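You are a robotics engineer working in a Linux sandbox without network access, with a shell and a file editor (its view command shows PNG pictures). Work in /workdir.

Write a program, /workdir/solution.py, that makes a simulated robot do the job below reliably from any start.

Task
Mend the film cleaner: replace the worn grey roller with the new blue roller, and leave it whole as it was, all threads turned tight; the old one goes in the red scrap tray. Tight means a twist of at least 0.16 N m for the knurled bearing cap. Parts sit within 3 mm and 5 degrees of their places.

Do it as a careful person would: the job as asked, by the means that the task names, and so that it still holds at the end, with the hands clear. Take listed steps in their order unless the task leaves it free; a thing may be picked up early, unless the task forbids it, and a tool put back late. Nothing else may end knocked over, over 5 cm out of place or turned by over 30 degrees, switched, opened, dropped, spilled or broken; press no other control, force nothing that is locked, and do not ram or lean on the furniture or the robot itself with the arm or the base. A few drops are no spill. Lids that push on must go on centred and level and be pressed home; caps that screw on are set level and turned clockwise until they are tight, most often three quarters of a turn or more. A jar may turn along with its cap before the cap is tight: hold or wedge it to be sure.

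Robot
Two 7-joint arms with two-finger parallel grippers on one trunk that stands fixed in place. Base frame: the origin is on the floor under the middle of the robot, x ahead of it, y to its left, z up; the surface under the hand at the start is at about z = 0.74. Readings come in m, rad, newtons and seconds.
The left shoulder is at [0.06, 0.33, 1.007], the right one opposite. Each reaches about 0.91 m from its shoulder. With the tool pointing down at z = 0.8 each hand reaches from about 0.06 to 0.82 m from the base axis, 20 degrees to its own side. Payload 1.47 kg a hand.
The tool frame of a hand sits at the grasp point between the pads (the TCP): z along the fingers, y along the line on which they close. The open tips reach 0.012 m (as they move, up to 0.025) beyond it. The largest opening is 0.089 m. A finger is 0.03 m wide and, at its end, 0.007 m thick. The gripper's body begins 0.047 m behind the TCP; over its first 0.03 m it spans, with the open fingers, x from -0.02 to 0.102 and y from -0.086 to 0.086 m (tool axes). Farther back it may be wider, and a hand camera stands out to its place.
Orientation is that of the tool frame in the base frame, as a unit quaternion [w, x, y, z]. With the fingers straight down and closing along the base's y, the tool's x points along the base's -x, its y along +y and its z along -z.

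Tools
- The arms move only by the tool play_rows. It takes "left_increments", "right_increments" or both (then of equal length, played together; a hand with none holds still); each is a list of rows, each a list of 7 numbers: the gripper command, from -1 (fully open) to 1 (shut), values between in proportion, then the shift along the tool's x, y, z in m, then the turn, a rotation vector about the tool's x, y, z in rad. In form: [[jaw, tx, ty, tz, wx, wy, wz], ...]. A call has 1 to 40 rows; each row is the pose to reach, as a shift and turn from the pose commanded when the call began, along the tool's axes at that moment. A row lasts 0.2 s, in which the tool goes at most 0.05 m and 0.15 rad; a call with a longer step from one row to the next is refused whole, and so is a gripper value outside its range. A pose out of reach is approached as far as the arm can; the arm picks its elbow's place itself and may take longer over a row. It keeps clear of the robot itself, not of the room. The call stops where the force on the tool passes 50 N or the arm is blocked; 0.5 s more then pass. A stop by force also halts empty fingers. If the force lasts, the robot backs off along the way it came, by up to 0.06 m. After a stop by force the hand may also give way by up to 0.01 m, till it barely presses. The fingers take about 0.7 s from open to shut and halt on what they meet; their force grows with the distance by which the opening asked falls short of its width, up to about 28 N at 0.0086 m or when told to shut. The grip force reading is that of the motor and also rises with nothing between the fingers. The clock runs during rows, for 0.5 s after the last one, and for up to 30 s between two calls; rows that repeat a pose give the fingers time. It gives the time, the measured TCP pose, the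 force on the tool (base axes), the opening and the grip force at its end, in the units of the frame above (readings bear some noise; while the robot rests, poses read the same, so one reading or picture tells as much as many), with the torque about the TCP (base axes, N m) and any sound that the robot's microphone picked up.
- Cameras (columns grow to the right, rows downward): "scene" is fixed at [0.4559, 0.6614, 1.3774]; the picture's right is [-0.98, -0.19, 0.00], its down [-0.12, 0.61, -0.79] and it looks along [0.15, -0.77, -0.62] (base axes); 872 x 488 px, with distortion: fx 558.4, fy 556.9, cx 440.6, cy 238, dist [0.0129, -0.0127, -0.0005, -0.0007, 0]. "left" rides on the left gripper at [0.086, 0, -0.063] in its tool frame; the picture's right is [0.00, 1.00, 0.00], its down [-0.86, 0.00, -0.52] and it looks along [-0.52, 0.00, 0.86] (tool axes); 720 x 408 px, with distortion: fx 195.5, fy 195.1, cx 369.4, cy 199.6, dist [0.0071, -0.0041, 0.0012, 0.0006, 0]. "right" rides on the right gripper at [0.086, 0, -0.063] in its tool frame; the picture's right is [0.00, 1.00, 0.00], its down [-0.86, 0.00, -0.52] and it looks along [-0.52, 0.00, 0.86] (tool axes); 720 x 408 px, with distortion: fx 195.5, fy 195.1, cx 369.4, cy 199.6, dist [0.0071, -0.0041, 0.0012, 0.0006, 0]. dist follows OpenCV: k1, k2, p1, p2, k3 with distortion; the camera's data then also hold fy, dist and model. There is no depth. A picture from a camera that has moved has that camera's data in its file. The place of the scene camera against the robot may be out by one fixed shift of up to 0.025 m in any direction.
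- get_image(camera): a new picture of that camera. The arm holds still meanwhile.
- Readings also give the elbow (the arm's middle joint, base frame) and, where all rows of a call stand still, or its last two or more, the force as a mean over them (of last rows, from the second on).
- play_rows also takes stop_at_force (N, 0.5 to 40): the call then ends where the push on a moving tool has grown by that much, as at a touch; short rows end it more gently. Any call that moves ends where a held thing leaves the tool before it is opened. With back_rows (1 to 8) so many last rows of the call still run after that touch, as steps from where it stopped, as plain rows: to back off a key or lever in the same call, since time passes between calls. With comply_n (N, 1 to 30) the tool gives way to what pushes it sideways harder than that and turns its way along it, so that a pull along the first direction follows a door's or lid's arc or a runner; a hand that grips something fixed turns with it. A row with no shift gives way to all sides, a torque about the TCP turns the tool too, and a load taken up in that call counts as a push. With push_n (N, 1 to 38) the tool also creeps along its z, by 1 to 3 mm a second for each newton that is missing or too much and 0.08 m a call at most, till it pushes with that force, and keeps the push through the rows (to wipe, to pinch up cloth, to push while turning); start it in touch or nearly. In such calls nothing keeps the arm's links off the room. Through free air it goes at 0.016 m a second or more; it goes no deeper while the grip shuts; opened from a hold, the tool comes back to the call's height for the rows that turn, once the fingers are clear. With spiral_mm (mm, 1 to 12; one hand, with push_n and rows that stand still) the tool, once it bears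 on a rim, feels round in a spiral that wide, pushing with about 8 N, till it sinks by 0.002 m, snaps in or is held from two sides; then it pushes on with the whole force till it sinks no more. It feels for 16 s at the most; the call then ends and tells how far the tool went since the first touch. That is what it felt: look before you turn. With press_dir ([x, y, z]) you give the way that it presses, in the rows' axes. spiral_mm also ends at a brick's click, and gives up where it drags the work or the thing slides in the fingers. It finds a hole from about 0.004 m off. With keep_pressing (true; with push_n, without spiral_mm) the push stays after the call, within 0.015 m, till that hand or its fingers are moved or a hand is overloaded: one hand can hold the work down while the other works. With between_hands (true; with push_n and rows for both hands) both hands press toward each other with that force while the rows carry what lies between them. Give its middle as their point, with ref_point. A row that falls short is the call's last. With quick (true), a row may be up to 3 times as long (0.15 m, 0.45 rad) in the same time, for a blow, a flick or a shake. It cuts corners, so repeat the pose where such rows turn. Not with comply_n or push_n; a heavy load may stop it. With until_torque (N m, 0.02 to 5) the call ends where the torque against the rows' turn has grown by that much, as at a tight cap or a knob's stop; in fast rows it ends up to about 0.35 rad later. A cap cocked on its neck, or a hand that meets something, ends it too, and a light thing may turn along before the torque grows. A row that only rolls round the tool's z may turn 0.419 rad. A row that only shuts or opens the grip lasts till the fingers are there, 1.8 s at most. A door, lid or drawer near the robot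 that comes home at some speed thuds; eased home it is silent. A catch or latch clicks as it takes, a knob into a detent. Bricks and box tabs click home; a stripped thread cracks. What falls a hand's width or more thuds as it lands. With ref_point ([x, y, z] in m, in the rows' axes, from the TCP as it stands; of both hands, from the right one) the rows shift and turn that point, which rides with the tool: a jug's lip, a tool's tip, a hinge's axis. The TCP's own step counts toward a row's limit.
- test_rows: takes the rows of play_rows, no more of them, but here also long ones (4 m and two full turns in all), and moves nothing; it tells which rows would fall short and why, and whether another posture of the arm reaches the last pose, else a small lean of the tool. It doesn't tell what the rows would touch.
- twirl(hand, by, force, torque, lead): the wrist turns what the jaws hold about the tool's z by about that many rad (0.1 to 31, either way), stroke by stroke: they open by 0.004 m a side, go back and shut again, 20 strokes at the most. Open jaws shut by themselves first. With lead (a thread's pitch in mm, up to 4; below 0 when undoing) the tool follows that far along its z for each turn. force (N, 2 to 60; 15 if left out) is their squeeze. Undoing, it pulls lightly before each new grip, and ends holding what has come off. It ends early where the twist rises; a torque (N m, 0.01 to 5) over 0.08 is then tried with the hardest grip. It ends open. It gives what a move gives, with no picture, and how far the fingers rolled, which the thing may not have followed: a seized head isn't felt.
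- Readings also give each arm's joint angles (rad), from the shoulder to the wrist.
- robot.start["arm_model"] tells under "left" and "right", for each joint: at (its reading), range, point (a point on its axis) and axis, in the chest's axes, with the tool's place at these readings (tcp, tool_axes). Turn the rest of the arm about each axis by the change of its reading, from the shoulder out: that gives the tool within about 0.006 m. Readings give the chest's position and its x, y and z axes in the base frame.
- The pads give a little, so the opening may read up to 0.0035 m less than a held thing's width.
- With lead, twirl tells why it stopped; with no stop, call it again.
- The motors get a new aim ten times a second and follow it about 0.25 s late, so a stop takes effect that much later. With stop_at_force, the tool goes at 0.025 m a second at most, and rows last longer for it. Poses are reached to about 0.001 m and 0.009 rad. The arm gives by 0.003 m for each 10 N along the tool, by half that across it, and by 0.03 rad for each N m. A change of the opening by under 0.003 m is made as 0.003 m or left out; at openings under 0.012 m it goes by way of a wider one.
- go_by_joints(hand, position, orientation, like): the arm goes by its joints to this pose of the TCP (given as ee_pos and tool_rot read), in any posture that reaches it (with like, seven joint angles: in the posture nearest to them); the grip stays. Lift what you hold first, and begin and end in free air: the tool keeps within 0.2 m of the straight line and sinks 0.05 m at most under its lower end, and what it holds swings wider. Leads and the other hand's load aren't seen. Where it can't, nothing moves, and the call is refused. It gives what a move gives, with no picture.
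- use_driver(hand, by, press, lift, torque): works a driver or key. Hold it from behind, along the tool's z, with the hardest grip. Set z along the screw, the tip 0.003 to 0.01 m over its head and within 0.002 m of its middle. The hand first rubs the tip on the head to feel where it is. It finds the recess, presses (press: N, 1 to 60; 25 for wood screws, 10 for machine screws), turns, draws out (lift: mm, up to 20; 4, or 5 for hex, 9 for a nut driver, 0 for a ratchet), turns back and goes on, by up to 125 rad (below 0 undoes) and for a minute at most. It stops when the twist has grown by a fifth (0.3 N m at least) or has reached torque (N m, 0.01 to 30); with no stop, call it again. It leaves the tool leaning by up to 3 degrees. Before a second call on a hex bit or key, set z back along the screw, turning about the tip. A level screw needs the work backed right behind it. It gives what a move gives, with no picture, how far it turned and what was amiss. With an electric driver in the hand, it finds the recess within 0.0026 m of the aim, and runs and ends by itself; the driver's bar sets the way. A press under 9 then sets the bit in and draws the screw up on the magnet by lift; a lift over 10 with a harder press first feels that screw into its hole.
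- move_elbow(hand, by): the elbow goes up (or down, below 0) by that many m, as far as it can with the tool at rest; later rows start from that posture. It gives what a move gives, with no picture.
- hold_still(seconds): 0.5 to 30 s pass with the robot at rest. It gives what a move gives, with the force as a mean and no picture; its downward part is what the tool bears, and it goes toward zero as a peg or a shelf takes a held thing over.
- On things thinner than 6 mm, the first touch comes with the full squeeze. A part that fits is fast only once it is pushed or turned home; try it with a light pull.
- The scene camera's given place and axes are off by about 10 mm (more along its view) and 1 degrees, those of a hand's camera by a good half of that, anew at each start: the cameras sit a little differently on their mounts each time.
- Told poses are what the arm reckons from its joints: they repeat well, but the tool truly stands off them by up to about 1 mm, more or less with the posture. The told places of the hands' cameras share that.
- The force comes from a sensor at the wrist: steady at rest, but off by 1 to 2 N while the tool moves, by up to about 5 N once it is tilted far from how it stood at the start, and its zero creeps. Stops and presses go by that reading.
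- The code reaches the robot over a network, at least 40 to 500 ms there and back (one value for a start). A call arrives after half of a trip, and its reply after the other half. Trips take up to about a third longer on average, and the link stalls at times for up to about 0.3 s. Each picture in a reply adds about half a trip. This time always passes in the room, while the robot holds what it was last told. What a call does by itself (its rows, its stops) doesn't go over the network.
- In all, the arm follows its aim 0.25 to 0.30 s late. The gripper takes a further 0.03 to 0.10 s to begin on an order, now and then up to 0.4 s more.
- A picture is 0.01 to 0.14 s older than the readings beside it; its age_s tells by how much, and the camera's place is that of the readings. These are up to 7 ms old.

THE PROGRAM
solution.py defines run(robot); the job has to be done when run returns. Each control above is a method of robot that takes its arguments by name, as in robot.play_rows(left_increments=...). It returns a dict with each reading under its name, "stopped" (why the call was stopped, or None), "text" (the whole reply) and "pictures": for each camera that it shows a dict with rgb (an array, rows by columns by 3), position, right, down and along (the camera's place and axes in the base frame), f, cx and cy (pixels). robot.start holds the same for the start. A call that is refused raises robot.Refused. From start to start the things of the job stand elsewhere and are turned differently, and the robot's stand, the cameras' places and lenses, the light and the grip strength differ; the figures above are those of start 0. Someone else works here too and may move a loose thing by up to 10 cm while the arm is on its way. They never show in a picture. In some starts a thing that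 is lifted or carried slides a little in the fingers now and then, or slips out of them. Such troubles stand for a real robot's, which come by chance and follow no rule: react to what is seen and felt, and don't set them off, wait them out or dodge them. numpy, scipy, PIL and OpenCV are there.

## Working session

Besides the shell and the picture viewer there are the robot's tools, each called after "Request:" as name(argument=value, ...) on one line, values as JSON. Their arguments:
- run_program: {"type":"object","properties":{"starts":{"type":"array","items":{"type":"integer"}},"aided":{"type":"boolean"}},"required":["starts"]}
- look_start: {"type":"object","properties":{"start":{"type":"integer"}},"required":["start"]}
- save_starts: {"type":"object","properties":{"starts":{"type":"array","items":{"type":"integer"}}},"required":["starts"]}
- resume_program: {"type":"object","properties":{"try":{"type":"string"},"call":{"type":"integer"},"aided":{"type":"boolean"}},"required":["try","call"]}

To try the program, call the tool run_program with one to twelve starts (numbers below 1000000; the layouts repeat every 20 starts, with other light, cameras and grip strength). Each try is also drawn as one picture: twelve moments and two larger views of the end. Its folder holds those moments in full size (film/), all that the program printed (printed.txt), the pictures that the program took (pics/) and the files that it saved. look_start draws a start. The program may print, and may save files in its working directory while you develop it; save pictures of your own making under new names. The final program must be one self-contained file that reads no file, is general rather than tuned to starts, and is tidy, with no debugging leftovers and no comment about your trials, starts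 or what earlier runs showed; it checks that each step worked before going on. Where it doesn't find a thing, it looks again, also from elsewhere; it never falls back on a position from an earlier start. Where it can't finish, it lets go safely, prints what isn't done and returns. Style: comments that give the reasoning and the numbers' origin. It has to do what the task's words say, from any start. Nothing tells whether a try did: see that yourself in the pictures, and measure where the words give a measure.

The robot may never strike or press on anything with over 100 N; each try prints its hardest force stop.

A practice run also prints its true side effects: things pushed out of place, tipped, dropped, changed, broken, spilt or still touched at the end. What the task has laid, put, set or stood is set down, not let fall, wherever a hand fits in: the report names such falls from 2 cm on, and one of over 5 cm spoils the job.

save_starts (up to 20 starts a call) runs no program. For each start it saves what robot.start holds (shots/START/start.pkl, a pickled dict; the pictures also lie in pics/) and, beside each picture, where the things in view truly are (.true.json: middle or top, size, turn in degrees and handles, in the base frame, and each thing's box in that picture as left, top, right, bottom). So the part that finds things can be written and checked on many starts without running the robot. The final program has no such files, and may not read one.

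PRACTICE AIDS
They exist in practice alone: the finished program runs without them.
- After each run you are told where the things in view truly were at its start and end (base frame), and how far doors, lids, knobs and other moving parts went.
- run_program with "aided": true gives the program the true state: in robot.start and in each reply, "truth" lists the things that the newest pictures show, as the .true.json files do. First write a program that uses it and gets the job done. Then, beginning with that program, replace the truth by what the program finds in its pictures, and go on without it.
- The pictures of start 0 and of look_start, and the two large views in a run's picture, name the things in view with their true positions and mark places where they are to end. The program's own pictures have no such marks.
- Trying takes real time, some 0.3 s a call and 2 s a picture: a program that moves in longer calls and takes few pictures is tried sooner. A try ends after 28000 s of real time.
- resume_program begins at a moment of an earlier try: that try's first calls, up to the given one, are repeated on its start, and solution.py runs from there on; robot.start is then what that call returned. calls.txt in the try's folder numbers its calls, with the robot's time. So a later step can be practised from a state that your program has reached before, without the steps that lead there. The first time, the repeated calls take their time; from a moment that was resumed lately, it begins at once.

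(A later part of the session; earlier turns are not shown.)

```bash
cd /workdir && sed -n 760,1062p w/sol.py; python -m pyflakes w/sol.py; awk '{ if (length($0)>120) print NR": "length($0)}' w/sol.py
```

```text
        view, cap, knob = self.look_down_on_cap(hand, at(cap, max(cap[2] + 0.003, self.table + CAP_HEIGHT)))
        # It may have rolled up against something, so it is first taken wherever the fingers fit in.
        hand.straddle([hand.pose_at(place + CAP_GRIP * UP, hand.either_roll(place, facing))
                       for place, facing in roomiest_grips(view, cap, knob or 0)[:3]], self.clear_z)
        hand.grip(CAP_HEIGHT, np.hypot(CAP_HEIGHT, CAP_WIDTH))
        self.set_cap_down(hand, spot, np.pi, self.carry_z)
        # The hand will lean over towards its own side, so a lying cap's neck has to point that way.
        roll = np.pi - 1.4 * hand.side
        view, cap, knob = self.look_down_on_cap(hand, self.caps[hand])
        self.straddle_cap(hand, cap, [roll if knob is None else hand.either_roll(cap, knob)])
        hand.grip(CAP_WIDTH)
        faces_knob = knob is not None and np.cos(hand.pose[3] - knob) > 0
        self.set_cap_down(hand, spot, (roll + np.pi * faces_knob) % TAU, hand.pose[2] + 0.015)
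        upright = hand.pose_at(spot + CAP_HEIGHT * UP, roll)
        hand.go(upright)
        for _ in range(2 if knob is None else 1):
            self.tip_cap(hand, spot)
        hand.go(upright)

    def tip_cap(self, hand, spot):
        """Give the cap between the open fingers a quarter turn about the line on which they close."""
        def leaning(angle, lift=0.0):
            """The pose with the cap's middle, 0.016 m over the table, as far beyond the TCP."""
            pose = np.r_[hand.pose[:4], angle * level(hand.pose[3] + TAU / 4)[:2]]
            pose[:3] = spot + (0.016 + lift) * UP - 0.016 * attitude(pose).apply(UP)
            return pose

        # At the first lean the camera, at the last the gripper's body, is still 0.025 m over the table.
        first, last, lift = -0.47, 1.1, 0.012
        hand.go(leaning(first))
        hand.grip(CAP_WIDTH)
        hand.go(leaning(first, lift))
        hand.go(leaning(last, lift))
        hand.feel(hand.pose[2] - lift - 0.008, TOUCH)
        hand.open(CAP_WIDTH + 0.011)

    def pick_cap(self, hand):
        """Take this hand's cap, from its stud or from wherever it stands, and lift it."""
        def hover(dot):             # the fingertips then pass over the studs and a fitted roller
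            return hand.pose_at(dot + 0.04 * UP, np.pi)

        def find():
            return self.approach(hand, "cap", find_dots, self.caps[hand], hover, [self.other_cap(hand)])

        try:
            cap = self.caps[hand] = find()
        except Lost:                # its dot shows only while it stands upright
            self.stand_cap_up(hand)
            cap = self.caps[hand] = find()
        if apart(cap, self.studs[hand]) < 0.015:
            self.straddle_cap(hand, self.studs[hand], [np.pi, 1.5 * np.pi])
            self.unscrew(hand)
            return
        # Two grips crosswise push it onto the tool's axis; the other rolls serve beside an obstacle.
        for roll in (np.pi, 1.5 * np.pi):
            if hand.holding:
                hand.open(LOOSE)
                hand.rise_to(hover(cap)[2])
            self.straddle_cap(hand, cap, roll + np.radians([0, -45, 45, -90]))
            hand.grip(CAP_WIDTH)
        hand.rise_to(max(self.carry_z, hand.pose[2] + 0.02))

    def remove_cap(self, hand):
        spot = self.free_spot(hand, 0.13, 0.036)        # the cleaner's plate reaches 0.08 m to the front
        self.pick_cap(hand)
        self.set_cap_down(hand, spot, hand.roll(hand.pose, hand.pose[3]), self.carry_z)
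        top = self.caps[hand]
        hand.rise_to(top[2] + 0.035)
        if nearest(find_dots(hand.look(), top, 0.02), top, 0.01) is None:
            raise Failed("the cap doesn't stand where it was set down")

    def start_cap(self, hand):
        """Lower the held cap onto the start of its thread, feeling round if it lands on the
        stud's rim, which is 5 mm higher."""
        stud = self.studs[hand]
        hand.travel(hand.pose_at(at(stud, self.carry_z), ROLL_MAX), hand.pose[2])
        self.caps[hand] = stud
        if not hand.feel(stud[2], TOUCH):
            raise Failed("the cap didn't meet its stud")
        if not self.cap_stands(hand, ON_THREAD):
            hand.play([hand.aim] * 2, push_n=5, spiral_mm=4)
            if not self.cap_stands(hand, ON_THREAD):
                raise Failed("the cap doesn't sink onto its thread")

    def run_cap_down(self, hand):
        """Turn the cap to the end of its thread. A twist that rises sooner means it is cocked."""
        turned = 0.0
        for _ in range(6):
            rise = max(0, ON_THREAD - PITCH * turned / TAU)
            hand.regrip(self.studs[hand] + (CAP_GRIP + rise) * UP, ROLL_MAX)
            # The thread takes only under a light push: 1.2 mm of the arm's give make 4 N.
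            hand.pose = start = raised(hand.pose, hand.pose[2] - 0.0012)
            # A stop takes effect late, so the stroke that may end the thread goes slowly.
            step = ROLL_STEP if turned + STROKE < TURNS * TAU - 1 else 0.13
            stopped = hand.screw(-STROKE, step, until_torque=0.75 * TIGHT)
            turned += start[3] - hand.pose[3]
            if stopped:
                break
        if not stopped or turned < (TURNS - 0.5) * TAU:
            raise Failed(f"the cap {'binds' if stopped else 'still spins'} after {turned / TAU:.1f} turns")

    def refit_cap(self, hand):
        self.pick_cap(hand)
        self.start_cap(hand)
        self.run_cap_down(hand)
        hand.regrip(self.studs[hand] + CAP_GRIP * UP, np.pi + 0.5)
        twists = []
        for _ in range(22):         # in small steps: the twist builds up over the last half radian
            hand.screw(-0.04)
            twists.append(hand.read("torque")[2])
            if twists[-1] >= SNUG:
                break
        hand.open(0.06)
        twist = max(twists) - hand.read("torque")[2]        # the open hand reads the sensor's zero
        if twist < 1.25 * TIGHT or not self.cap_stands(hand, 0):        # a margin for its noise
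            raise Failed(f"the cap isn't home at a twist of {twist:.2f} N m")
        print(f"The {hand.name} cap is tight at {twist:.2f} N m.")

    # ------------------------------------------------------------ the rollers

    def find_roller(self, hand, colour):
        """Bring the open hand close over a roller, wherever it lies. Returns its x, y and z, its
        heading and slope the way the camera faces, and how much lower than that it may be."""
        def hover(roller, height=0.08):
            """Of the two ways round, that which is less of a turn from the way over the slots."""
            wanted = hand.roll(self.seat(), heading(-self.outward(hand)))
            facing = min(roller[3], roller[3] + np.pi, key=lambda way: abs(hand.roll(roller, way) - wanted))
            return raised(hand.astride(roller, facing, ROLLER_GRIP), roller[2] + height)

        name, find = f"{colour} roller", partial(find_bars, colour)
        if colour not in self.rollers:      # the search for the spare begins beside the cleaner
            beside = at(self.studs[hand] + 0.12 * self.outward(hand), self.table + 1.5 * ROLLER_RADIUS)
            self.rollers[colour] = self.seek(hand, name, find, beside)
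        hand.open(0.07)
        roller = self.approach(hand, name, find, self.rollers[colour], hover)
        doubt = 0.008                       # of a height found from afar
        if apart(roller, self.seat()) < 0.02 and askew(roller[3], self.seat()[3]) < 0.06:
            roller, doubt = self.seat(), 0
        self.rollers[colour] = roller
        hand.go(hover(roller, 0.05))
        roller = np.r_[roller[:3], hand.pose[3], 0]
        if colour == "grey":
            return roller, doubt
        measured = measure_blue_roller(hand.look(), roller)
        if measured is None or apart(measured, roller) > 0.02:
            raise Failed("the blue roller is no longer under the hand")
        # At first it lies on its rest, whose two forks are as wide as it is, and spaced like the studs.
        forks = measured[:3] + np.outer([0.5, -0.5], CAP_SPACING * level(measured[3]))
        self.snags.setdefault("blue", list(forks))
        return measured, 0

    def pick_roller(self, hand, colour):
        """Take a roller, lift it and hold it level. Returns how far its middle lies from the
        fingers the way the camera faces, which is 0 unless something was in their way there."""
        roller, doubt = self.find_roller(hand, colour)
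        middle, (facing, slope) = at(roller, max(roller[2], self.table + ROLLER_RADIUS)), roller[3:]
        # Where something lies against or under its middle, the fingers may fit in farther along
        # (as far as leaves both its ends in the picture), or with one of them close by its side.
        offsets = np.array([(0, 0), *product((-0.03, 0.022), (0, 0.009, -0.009))])
        snags = self.snags.setdefault(colour, [])
        places = sorted(middle + offsets @ [level(facing) + slope * UP, level(facing + TAU / 4)],
                        key=lambda place: nearest(snags, place, 0.025) is not None)     # 10 mm beside a finger
        hand.straddle([hand.astride(place, facing, ROLLER_GRIP, slope) for place in places], self.clear_z, doubt)
        hand.grip(2 * ROLLER_RADIUS)
        off_middle = (middle - hand.pose[:3]) @ attitude(hand.pose).apply([-1, 0, 0])
        hand.lift(max(self.carry_z - 0.005, hand.pose[2] + 0.02))       # it hangs 5 mm less deep than a cap
        if hand.read("width") > 2 * ROLLER_RADIUS + 0.0005:             # by itself it reads just under its size
            snags.append(hand.pose)
            raise Failed(f"something else comes up with the {colour} roller")
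        if slope:
            hand.level_out(roller)
        return off_middle

    def carry_roller(self, hand, pose):
        """Go there along a lane 0.045 m in front of the studs: a roller that slipped out over
        a stud would bounce off it, and might roll out of reach."""
        for corner in (hand.pose, pose):
            to_lane = 0.045 - (corner[:3] - self.seat()[:3]) @ self.front()
            if to_lane > 0:
                hand.go(corner + np.r_[to_lane * self.front(), np.zeros(3)])
        hand.go(pose)

    def scrap_grey_roller(self, hand):
        find = partial(find_bars, "red")
        rim_z, lying_z = self.table + TRAY_HEIGHT, self.table + TRAY_FLOOR + ROLLER_RADIUS
        beside = at(self.studs[hand] + 0.15 * self.outward(hand), rim_z)
        self.tray = raised(self.seek(hand, "red tray", find, beside if self.tray is None else self.tray), rim_z)
        self.rollers.setdefault("grey", self.seat())
        off_middle = self.pick_roller(hand, "grey")
        z = hand.pose[2] - ROLLER_GRIP
        # The tray may have been moved meanwhile. A roller held across it leaves both its ends in view.
        for _ in range(TRIES):
            across = self.tray[3] + TAU / 4
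            across += np.pi * round((hand.pose[3] - across) / np.pi)
            self.carry_roller(hand, hand.astride(at(self.tray, z), across, ROLLER_GRIP))
            self.rollers["grey"] = raised(self.tray, lying_z)
            seen = nearest(find(hand.look(), self.tray[:3], 0.15), self.tray, 0.15)
            if seen is None:
                raise Failed("the tray is no longer under the hand")
            moved, self.tray = apart(seen, self.tray) > 0.01, seen
            if not moved:
                break
        along = min(self.tray[3], self.tray[3] + np.pi, key=lambda way: abs(hand.roll(self.tray, way) - np.pi))
        over = at(self.tray, rim_z + ROLLER_RADIUS + 0.008) - off_middle * level(along)
        hand.travel(hand.astride(over, along, ROLLER_GRIP), hand.pose[2])
        if not hand.feel(lying_z, RUB):
            raise Failed("the grey roller didn't meet the tray's floor")
        hand.open(0.046)            # no wider, for the fingers to stay clear of the tray's walls
        hand.rise_to(self.clear_z)
        view = self.survey(hand, at(self.tray, lying_z))
        tray = nearest(find(view, self.tray[:3], 0.15), self.tray, 0.15)
        if tray is None or nearest(find_bars("grey", view, at(tray, lying_z), 0.05), tray, 0.04) is None:
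            raise Failed("the grey roller isn't seen in the tray")

    def lower_into_slots(self, hand, home):
        """Lower the held roller towards the hand's pose `home`; True if it gets there."""
        hand.go(raised(home, home[2] + 0.028))      # the collars are then just over the studs
        hand.feel(home[2] - 0.006, RUB)
        # An early touch may be only the axle rubbing in a slot, which a light push overcomes, or
        # its landing on a slot's edge, from where the hand feels its way in.
        for how in ({"keep_pressing": True}, {"spiral_mm": 4}, {"keep_pressing": True}):
            if hand.pose[2] > home[2] + 0.003:
                hand.play([hand.aim] * 9, push_n=RUB, **how)
        return hand.pose[2] < home[2] + 0.004       # on a collar it would lie 6 to 8 mm too high

    def fit_blue_roller(self, hand):
        """Lay the new roller in the slots. Its round axle centres itself across them, but its
        collars have only 1.5 mm of play along them, so it is aimed by its own picture."""
        off_middle = self.pick_roller(hand, "blue")
        outward = self.outward(hand)
        seat = at(self.seen_studs[hand] - outward * CAP_SPACING / 2, self.table + AXLE_HEIGHT)
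        above = at(seat, hand.pose[2] - ROLLER_GRIP)
        self.carry_roller(hand, hand.astride(above + off_middle * outward, heading(-outward), ROLLER_GRIP))
        self.rollers["blue"] = self.seat()
        z, nudge = hand.pose[2], np.zeros(3)
        for _ in range(TRIES):
            roller = measure_blue_roller(hand.look(), np.r_[above, heading(outward)])
            if roller is None:
                raise Failed("the blue roller isn't seen in the fingers")
            if roller[4]:                   # it has tipped in the fingers
                hand.level_out(roller)
            elif self.lower_into_slots(hand, hand.pose + np.r_[seat + nudge - roller[:3], np.zeros(3)]):
                break
            else:                           # a collar bears, at the end that it lies too far towards
                nudge -= 0.0015 * np.sign(hand.read("torque") @ np.cross(outward, UP)) * outward
                hand.rise_to(z)
        else:
            raise Failed("the blue roller doesn't sink into the slots")
        hand.open(LOOSE)
        hand.rise_to(z)
        roller = measure_blue_roller(hand.look(), np.r_[seat, heading(outward)])
        # The task allows 3 mm, and the picture errs by 1 mm.
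        if roller is None or apart(roller, seat) > 0.004 or roller[2] > seat[2] + 0.004:
            raise Failed("the blue roller isn't seen lying in the slots")

    # ------------------------------------------------------------ the course of the work

    def let_go(self, hand):
        """Set down whatever the hand holds, where it is, and withdraw."""
        with suppress(Failed, self.robot.Refused):
            if hand.holding:
                hand.feel(self.table + TIP_REACH, RUB)
        with suppress(Failed, self.robot.Refused):
            hand.open(max(hand.opening, LOOSE))
        with suppress(Failed, self.robot.Refused):
            hand.rest(self.clear_z)

    def attempt(self, what, step, hand):
        """Do a step with the other hand out of the way, anew if it fails; True once it has worked."""
        for _ in range(TRIES):
            try:
                self.other(hand).rest(self.clear_z)
                if hand.is_wound_up():
                    hand.rest(self.clear_z)
                step(hand)
                return True
            except (Failed, self.robot.Refused, ValueError) as trouble:     # the last: an unusable picture
                print(f"Trying to {what}: {trouble}.")
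                self.let_go(hand)
        return False

    def run(self):
        steps = [("find the film cleaner", self.locate_cleaner, self.left),
                 ("measure the left cap", self.measure_cap, self.left),
                 ("take the left cap off", self.remove_cap, self.left),
                 ("measure the right cap", self.measure_cap, self.right),
                 ("take the right cap off", self.remove_cap, self.right),
                 ("lay the grey roller in the tray", self.scrap_grey_roller, self.right),
                 ("fit the blue roller", self.fit_blue_roller, self.left),
                 ("screw the left cap tight", self.refit_cap, self.left),
                 ("screw the right cap tight", self.refit_cap, self.right)]
        while steps and self.attempt(*steps[0]):
            steps.pop(0)
        for hand in self.hands:
            self.let_go(hand)
        if steps:
            print("Not done: " + "; ".join(what for what, _, _ in steps) + ".")
        else:
            print("The film cleaner is mended.")


def run(robot):
    Job(robot).run()
python3.13: No module named pyflakes
```

```bash
cd /workdir && cp w/sol.py solution.py && python -c "import solution" && cmp w/sol.py solution.py && echo ok
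```

```text
ok
```

Request:
run_program(starts=[1012,1013,1014,1015,1016,1017,1018,1019,1020,1021,1022,1023])

```text
start 1012: the program ran to its end; ended at 476 s after 248 calls; force stops 0; side effects: none; picture: runs/026_start1012/film.png
truly, at the start (base frame, m): new blue roller middle [0.514, 0.394, 0.764], turned -7.0 degrees; knurled bearing cap middle [0.63, 0.24, 0.794], turned -90.0 degrees; knurled bearing cap middle [0.63, 0.03, 0.794], turned -90.0 degrees; worn grey roller middle [0.63, 0.135, 0.773], turned -90.0 degrees; red scrap tray top [0.66, -0.12, 0.744], turned 180.0 degrees; roller rest middle [0.514, 0.396, 0.753], turned -7.0 degrees; red scrap tray middle [0.66, -0.12, 0.754], turned 180.0 degrees
truly, at the end (base frame, m): new blue roller middle [0.63, 0.134, 0.773], turned 90.0 degrees; knurled bearing cap middle [0.63, 0.24, 0.794], turned 11.0 degrees; knurled bearing cap middle [0.63, 0.03, 0.794], turned 11.0 degrees; worn grey roller middle [0.661, -0.124, 0.76], turned 0.0 degrees; red scrap tray top [0.66, -0.12, 0.744], turned 180.0 degrees; roller rest middle [0.514, 0.396, 0.753], turned -7.0 degrees; leaflet middle [0.859, 0.202, 0.873], turned -106.0 degrees; red scrap tray middle [0.66, -0.12, 0.754], turned 180.0 degrees
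The left cap is tight at 0.27 N m.
The right cap is tight at 0.27 N m.
The film cleaner is mended.

start 1013: the program ran to its end; ended at 468 s after 249 calls; force stops 0; side effects: none; picture: runs/026_start1013/film.png
truly, at the start (base frame, m): new blue roller middle [0.633, 0.189, 0.764], turned 32.0 degrees; knurled bearing cap middle [0.63, 0.04, 0.794], turned -90.0 degrees; knurled bearing cap middle [0.63, -0.17, 0.794], turned -90.0 degrees; worn grey roller middle [0.63, -0.065, 0.773], turned -90.0 degrees; red scrap tray top [0.66, -0.32, 0.744], turned 180.0 degrees; roller rest middle [0.633, 0.19, 0.753], turned 32.0 degrees; red scrap tray middle [0.66, -0.32, 0.754], turned 180.0 degrees
truly, at the end (base frame, m): new blue roller middle [0.63, -0.064, 0.773], turned 90.0 degrees; knurled bearing cap middle [0.63, 0.04, 0.794], turned 12.0 degrees; knurled bearing cap middle [0.63, -0.17, 0.794], turned 9.0 degrees; worn grey roller middle [0.66, -0.323, 0.76], turned 0.0 degrees; red scrap tray top [0.661, -0.32, 0.744], turned 180.0 degrees; red scrap tray middle [0.661, -0.32, 0.754], turned 180.0 degrees; roller rest middle [0.633, 0.19, 0.753], turned 32.0 degrees
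The left cap is tight at 0.27 N m.
The right cap is tight at 0.28 N m.
The film cleaner is mended.

start 1014: the program ran to its end; ended at 584 s after 268 calls; force stops 0; side effects: none; picture: runs/026_start1014/film.png
truly, at the start (base frame, m): new blue roller middle [0.485, 0.228, 0.764], turned -3.0 degrees; knurled bearing cap middle [0.58, 0.09, 0.794], turned -90.0 degrees; knurled bearing cap middle [0.58, -0.12, 0.794], turned -90.0 degrees; worn grey roller middle [0.58, -0.015, 0.773], turned -90.0 degrees; red scrap tray top [0.61, -0.27, 0.744], turned 180.0 degrees; roller rest middle [0.485, 0.229, 0.753], turned -3.0 degrees; red scrap tray middle [0.61, -0.27, 0.754], turned 180.0 degrees; leaflet middle [0.801, 0.097, 0.873], turned -74.0 degrees
truly, at the end (base frame, m): new blue roller middle [0.58, -0.015, 0.773], turned 90.0 degrees; knurled bearing cap middle [0.58, 0.09, 0.794], turned 11.0 degrees; knurled bearing cap middle [0.58, -0.12, 0.794], turned 17.0 degrees; worn grey roller middle [0.608, -0.273, 0.76], turned 0.0 degrees; red scrap tray top [0.61, -0.27, 0.744], turned 180.0 degrees; red scrap tray middle [0.61, -0.27, 0.754], turned 180.0 degrees; roller rest middle [0.485, 0.229, 0.753], turned -3.0 degrees
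Trying to lay the grey roller in the tray: the part slipped out of the fingers.
The left cap is tight at 0.28 N m.
The right cap is tight at 0.28 N m.
The film cleaner is mended.

start 1015: the program ran to its end; ended at 556 s after 256 calls; force stops 0; side effects: none; picture: runs/026_start1015/film.png
truly, at the start (base frame, m): new blue roller middle [0.605, 0.278, 0.764], turned -11.0 degrees; knurled bearing cap middle [0.63, 0.19, 0.794], turned -90.0 degrees; knurled bearing cap middle [0.63, -0.02, 0.794], turned -90.0 degrees; worn grey roller middle [0.63, 0.085, 0.773], turned -90.0 degrees; red scrap tray top [0.66, -0.17, 0.744], turned 180.0 degrees; roller rest middle [0.606, 0.28, 0.753], turned -11.0 degrees; red scrap tray middle [0.66, -0.17, 0.754], turned 180.0 degrees
truly, at the end (base frame, m): new blue roller middle [0.63, 0.084, 0.773], turned 90.0 degrees; knurled bearing cap middle [0.63, 0.19, 0.794], turned 8.0 degrees; knurled bearing cap middle [0.63, -0.02, 0.794], turned 3.0 degrees; worn grey roller middle [0.659, -0.173, 0.76], turned 0.0 degrees; red scrap tray top [0.66, -0.17, 0.744], turned 180.0 degrees; roller rest middle [0.605, 0.279, 0.753], turned -11.0 degrees; red scrap tray middle [0.66, -0.17, 0.754], turned 180.0 degrees
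The left cap is tight at 0.28 N m.
The right cap is tight at 0.29 N m.
The film cleaner is mended.

start 1016: the program ran to its end; ended at 622 s after 260 calls; force stops 0; side effects: none; picture: runs/026_start1016/film.png
truly, at the start (base frame, m): new blue roller middle [0.618, 0.389, 0.764], turned -33.0 degrees; knurled bearing cap middle [0.58, 0.24, 0.794], turned -90.0 degrees; knurled bearing cap middle [0.58, 0.03, 0.794], turned -90.0 degrees; worn grey roller middle [0.58, 0.135, 0.773], turned -90.0 degrees; red scrap tray top [0.61, -0.12, 0.744], turned 180.0 degrees; red scrap tray middle [0.61, -0.12, 0.754], turned 180.0 degrees; roller rest middle [0.619, 0.39, 0.753], turned -33.0 degrees
truly, at the end (base frame, m): new blue roller middle [0.58, 0.134, 0.773], turned 90.0 degrees; knurled bearing cap middle [0.58, 0.24, 0.794], turned -1.0 degrees; knurled bearing cap middle [0.58, 0.03, 0.794], turned 9.0 degrees; worn grey roller middle [0.609, -0.121, 0.76], turned 0.0 degrees; red scrap tray top [0.611, -0.12, 0.744], turned 180.0 degrees; roller rest middle [0.618, 0.389, 0.753], turned -33.0 degrees; leaflet middle [0.889, 0.253, 0.873], turned -83.0 degrees; red scrap tray middle [0.611, -0.12, 0.754], turned 180.0 degrees
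The left cap is tight at 0.29 N m.
The right cap is tight at 0.28 N m.
The film cleaner is mended.

start 1017: the program ran to its end; ended at 487 s after 253 calls; force stops 0; side effects: none; picture: runs/026_start1017/film.png
truly, at the start (base frame, m): new blue roller middle [0.573, 0.23, 0.764], turned -30.0 degrees; knurled bearing cap middle [0.63, 0.09, 0.794], turned -90.0 degrees; knurled bearing cap middle [0.63, -0.12, 0.794], turned -90.0 degrees; worn grey roller middle [0.63, -0.015, 0.773], turned -90.0 degrees; red scrap tray top [0.66, -0.27, 0.744], turned 180.0 degrees; roller rest middle [0.574, 0.231, 0.753], turned -30.0 degrees; red scrap tray middle [0.66, -0.27, 0.754], turned 180.0 degrees
truly, at the end (base frame, m): new blue roller middle [0.63, -0.014, 0.773], turned 90.0 degrees; knurled bearing cap middle [0.63, 0.09, 0.794], turned -8.0 degrees; knurled bearing cap middle [0.63, -0.12, 0.794], turned 9.0 degrees; worn grey roller middle [0.66, -0.274, 0.76], turned 0.0 degrees; red scrap tray top [0.66, -0.27, 0.744], turned 180.0 degrees; red scrap tray middle [0.66, -0.27, 0.754], turned 180.0 degrees; roller rest middle [0.574, 0.232, 0.753], turned -30.0 degrees
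The left cap is tight at 0.28 N m.
The right cap is tight at 0.29 N m.
The film cleaner is mended.

start 1018: the program ran to its end; ended at 664 s after 293 calls; force stops 0; side effects: none; picture: runs/026_start1018/film.png
truly, at the start (base frame, m): new blue roller middle [0.485, 0.358, 0.764], turned 30.0 degrees; knurled bearing cap middle [0.58, 0.24, 0.794], turned -90.0 degrees; knurled bearing cap middle [0.58, 0.03, 0.794], turned -90.0 degrees; worn grey roller middle [0.58, 0.135, 0.773], turned -90.0 degrees; red scrap tray top [0.61, -0.12, 0.744], turned 180.0 degrees; roller rest middle [0.484, 0.359, 0.753], turned 30.0 degrees; red scrap tray middle [0.61, -0.12, 0.754], turned 180.0 degrees; leaflet middle [0.808, 0.193, 0.873], turned -83.0 degrees
truly, at the end (base frame, m): new blue roller middle [0.58, 0.135, 0.773], turned 90.0 degrees; knurled bearing cap middle [0.58, 0.24, 0.794], turned 10.0 degrees; knurled bearing cap middle [0.58, 0.03, 0.794], turned 10.0 degrees; worn grey roller middle [0.611, -0.123, 0.76], turned 0.0 degrees; red scrap tray top [0.611, -0.12, 0.744], turned 180.0 degrees; roller rest middle [0.484, 0.36, 0.753], turned 30.0 degrees; leaflet middle [0.808, 0.193, 0.873], turned -83.0 degrees; red scrap tray middle [0.611, -0.12, 0.754], turned 180.0 degrees
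Trying to lay the grey roller in the tray: the part slipped out of the fingers.
Trying to lay the grey roller in the tray: the part slipped out of the fingers.
The left cap is tight at 0.27 N m.
The right cap is tight at 0.27 N m.
The film cleaner is mended.

start 1019: the program ran to its end; ended at 477 s after 249 calls; force stops 0; side effects: none; picture: runs/026_start1019/film.png
truly, at the start (base frame, m): new blue roller middle [0.521, 0.209, 0.764], turned 20.0 degrees; knurled bearing cap middle [0.58, 0.09, 0.794], turned -90.0 degrees; knurled bearing cap middle [0.58, -0.12, 0.794], turned -90.0 degrees; worn grey roller middle [0.58, -0.015, 0.773], turned -90.0 degrees; red scrap tray top [0.61, -0.27, 0.744], turned 180.0 degrees; roller rest middle [0.52, 0.21, 0.753], turned 20.0 degrees; red scrap tray middle [0.61, -0.27, 0.754], turned 180.0 degrees; leaflet middle [0.786, 0.114, 0.873], turned -92.0 degrees
truly, at the end (base frame, m): new blue roller middle [0.58, -0.016, 0.773], turned 90.0 degrees; knurled bearing cap middle [0.58, 0.09, 0.794], turned 12.0 degrees; knurled bearing cap middle [0.58, -0.12, 0.794], turned 11.0 degrees; worn grey roller middle [0.611, -0.274, 0.76], turned 0.0 degrees; red scrap tray top [0.61, -0.27, 0.744], turned 180.0 degrees; red scrap tray middle [0.61, -0.27, 0.754], turned 180.0 degrees; roller rest middle [0.521, 0.209, 0.753], turned 21.0 degrees
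The left cap is tight at 0.28 N m.
The right cap is tight at 0.27 N m.
The film cleaner is mended.

start 1020: the program ran to its end; ended at 485 s after 248 calls; force stops 0; side effects: none; picture: runs/026_start1020/film.png
truly, at the start (base frame, m): new blue roller middle [0.609, 0.217, 0.764], turned -33.0 degrees; knurled bearing cap middle [0.58, 0.09, 0.794], turned -90.0 degrees; knurled bearing cap middle [0.58, -0.12, 0.794], turned -90.0 degrees; worn grey roller middle [0.58, -0.015, 0.773], turned -90.0 degrees; red scrap tray top [0.61, -0.27, 0.744], turned 180.0 degrees; red scrap tray middle [0.61, -0.27, 0.754], turned 180.0 degrees; roller rest middle [0.609, 0.218, 0.753], turned -33.0 degrees
truly, at the end (base frame, m): new blue roller middle [0.58, -0.016, 0.773], turned 90.0 degrees; knurled bearing cap middle [0.58, 0.09, 0.794], turned 16.0 degrees; knurled bearing cap middle [0.58, -0.12, 0.794], turned 12.0 degrees; worn grey roller middle [0.611, -0.275, 0.76], turned 0.0 degrees; red scrap tray top [0.611, -0.27, 0.744], turned -180.0 degrees; red scrap tray middle [0.611, -0.27, 0.754], turned -180.0 degrees; roller rest middle [0.609, 0.219, 0.753], turned -33.0 degrees
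The left cap is tight at 0.26 N m.
The right cap is tight at 0.27 N m.
The film cleaner is mended.

start 1021: the program ran to its end; ended at 482 s after 249 calls; force stops 0; side effects: none; picture: runs/026_start1021/film.png
truly, at the start (base frame, m): new blue roller middle [0.618, 0.289, 0.764], turned 24.0 degrees; knurled bearing cap middle [0.58, 0.14, 0.794], turned -90.0 degrees; knurled bearing cap middle [0.58, -0.07, 0.794], turned -90.0 degrees; worn grey roller middle [0.58, 0.035, 0.773], turned -90.0 degrees; red scrap tray top [0.61, -0.22, 0.744], turned 180.0 degrees; red scrap tray middle [0.61, -0.22, 0.754], turned 180.0 degrees; roller rest middle [0.618, 0.29, 0.753], turned 24.0 degrees
truly, at the end (base frame, m): new blue roller middle [0.58, 0.035, 0.773], turned 90.0 degrees; knurled bearing cap middle [0.58, 0.14, 0.794], turned 8.0 degrees; knurled bearing cap middle [0.58, -0.07, 0.794], turned 9.0 degrees; worn grey roller middle [0.612, -0.222, 0.76], turned 0.0 degrees; red scrap tray top [0.611, -0.22, 0.744], turned 180.0 degrees; roller rest middle [0.617, 0.29, 0.753], turned 24.0 degrees; red scrap tray middle [0.611, -0.22, 0.754], turned 180.0 degrees
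The left cap is tight at 0.27 N m.
The right cap is tight at 0.25 N m.
The film cleaner is mended.

start 1022: the program ran to its end; ended at 566 s after 249 calls; force stops 0; side effects: none; picture: runs/026_start1022/film.png
truly, at the start (base frame, m): new blue roller middle [0.675, 0.31, 0.764], turned 9.0 degrees; knurled bearing cap middle [0.68, 0.19, 0.794], turned -90.0 degrees; knurled bearing cap middle [0.68, -0.02, 0.794], turned -90.0 degrees; worn grey roller middle [0.68, 0.085, 0.773], turned -90.0 degrees; red scrap tray top [0.71, -0.17, 0.744], turned 180.0 degrees; red scrap tray middle [0.71, -0.17, 0.754], turned 180.0 degrees; roller rest middle [0.674, 0.311, 0.753], turned 9.0 degrees
truly, at the end (base frame, m): new blue roller middle [0.68, 0.085, 0.773], turned 90.0 degrees; knurled bearing cap middle [0.68, 0.19, 0.794], turned 9.0 degrees; knurled bearing cap middle [0.68, -0.02, 0.794], turned 10.0 degrees; worn grey roller middle [0.709, -0.173, 0.76], turned 0.0 degrees; red scrap tray top [0.71, -0.17, 0.744], turned 180.0 degrees; roller rest middle [0.674, 0.31, 0.753], turned 9.0 degrees; red scrap tray middle [0.71, -0.17, 0.754], turned 180.0 degrees
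The left cap is tight at 0.28 N m.
The right cap is tight at 0.26 N m.
The film cleaner is mended.

start 1023: the program ran to its end; ended at 470 s after 246 calls; force stops 0; side effects: none; picture: runs/026_start1023/film.png
truly, at the start (base frame, m): new blue roller middle [0.612, 0.27, 0.764], turned -24.0 degrees; knurled bearing cap middle [0.68, 0.14, 0.794], turned -90.0 degrees; knurled bearing cap middle [0.68, -0.07, 0.794], turned -90.0 degrees; worn grey roller middle [0.68, 0.035, 0.773], turned -90.0 degrees; red scrap tray top [0.71, -0.22, 0.744], turned 180.0 degrees; red scrap tray middle [0.71, -0.22, 0.754], turned 180.0 degrees; roller rest middle [0.613, 0.271, 0.753], turned -24.0 degrees
truly, at the end (base frame, m): new blue roller middle [0.68, 0.035, 0.773], turned 90.0 degrees; knurled bearing cap middle [0.68, 0.14, 0.794], turned 12.0 degrees; knurled bearing cap middle [0.68, -0.07, 0.794], turned 11.0 degrees; worn grey roller middle [0.71, -0.226, 0.76], turned 0.0 degrees; red scrap tray top [0.71, -0.22, 0.744], turned 180.0 degrees; roller rest middle [0.613, 0.272, 0.753], turned -24.0 degrees; red scrap tray middle [0.71, -0.22, 0.754], turned 180.0 degrees
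The left cap is tight at 0.26 N m.
The right cap is tight at 0.25 N m.
The film cleaner is mended.
```

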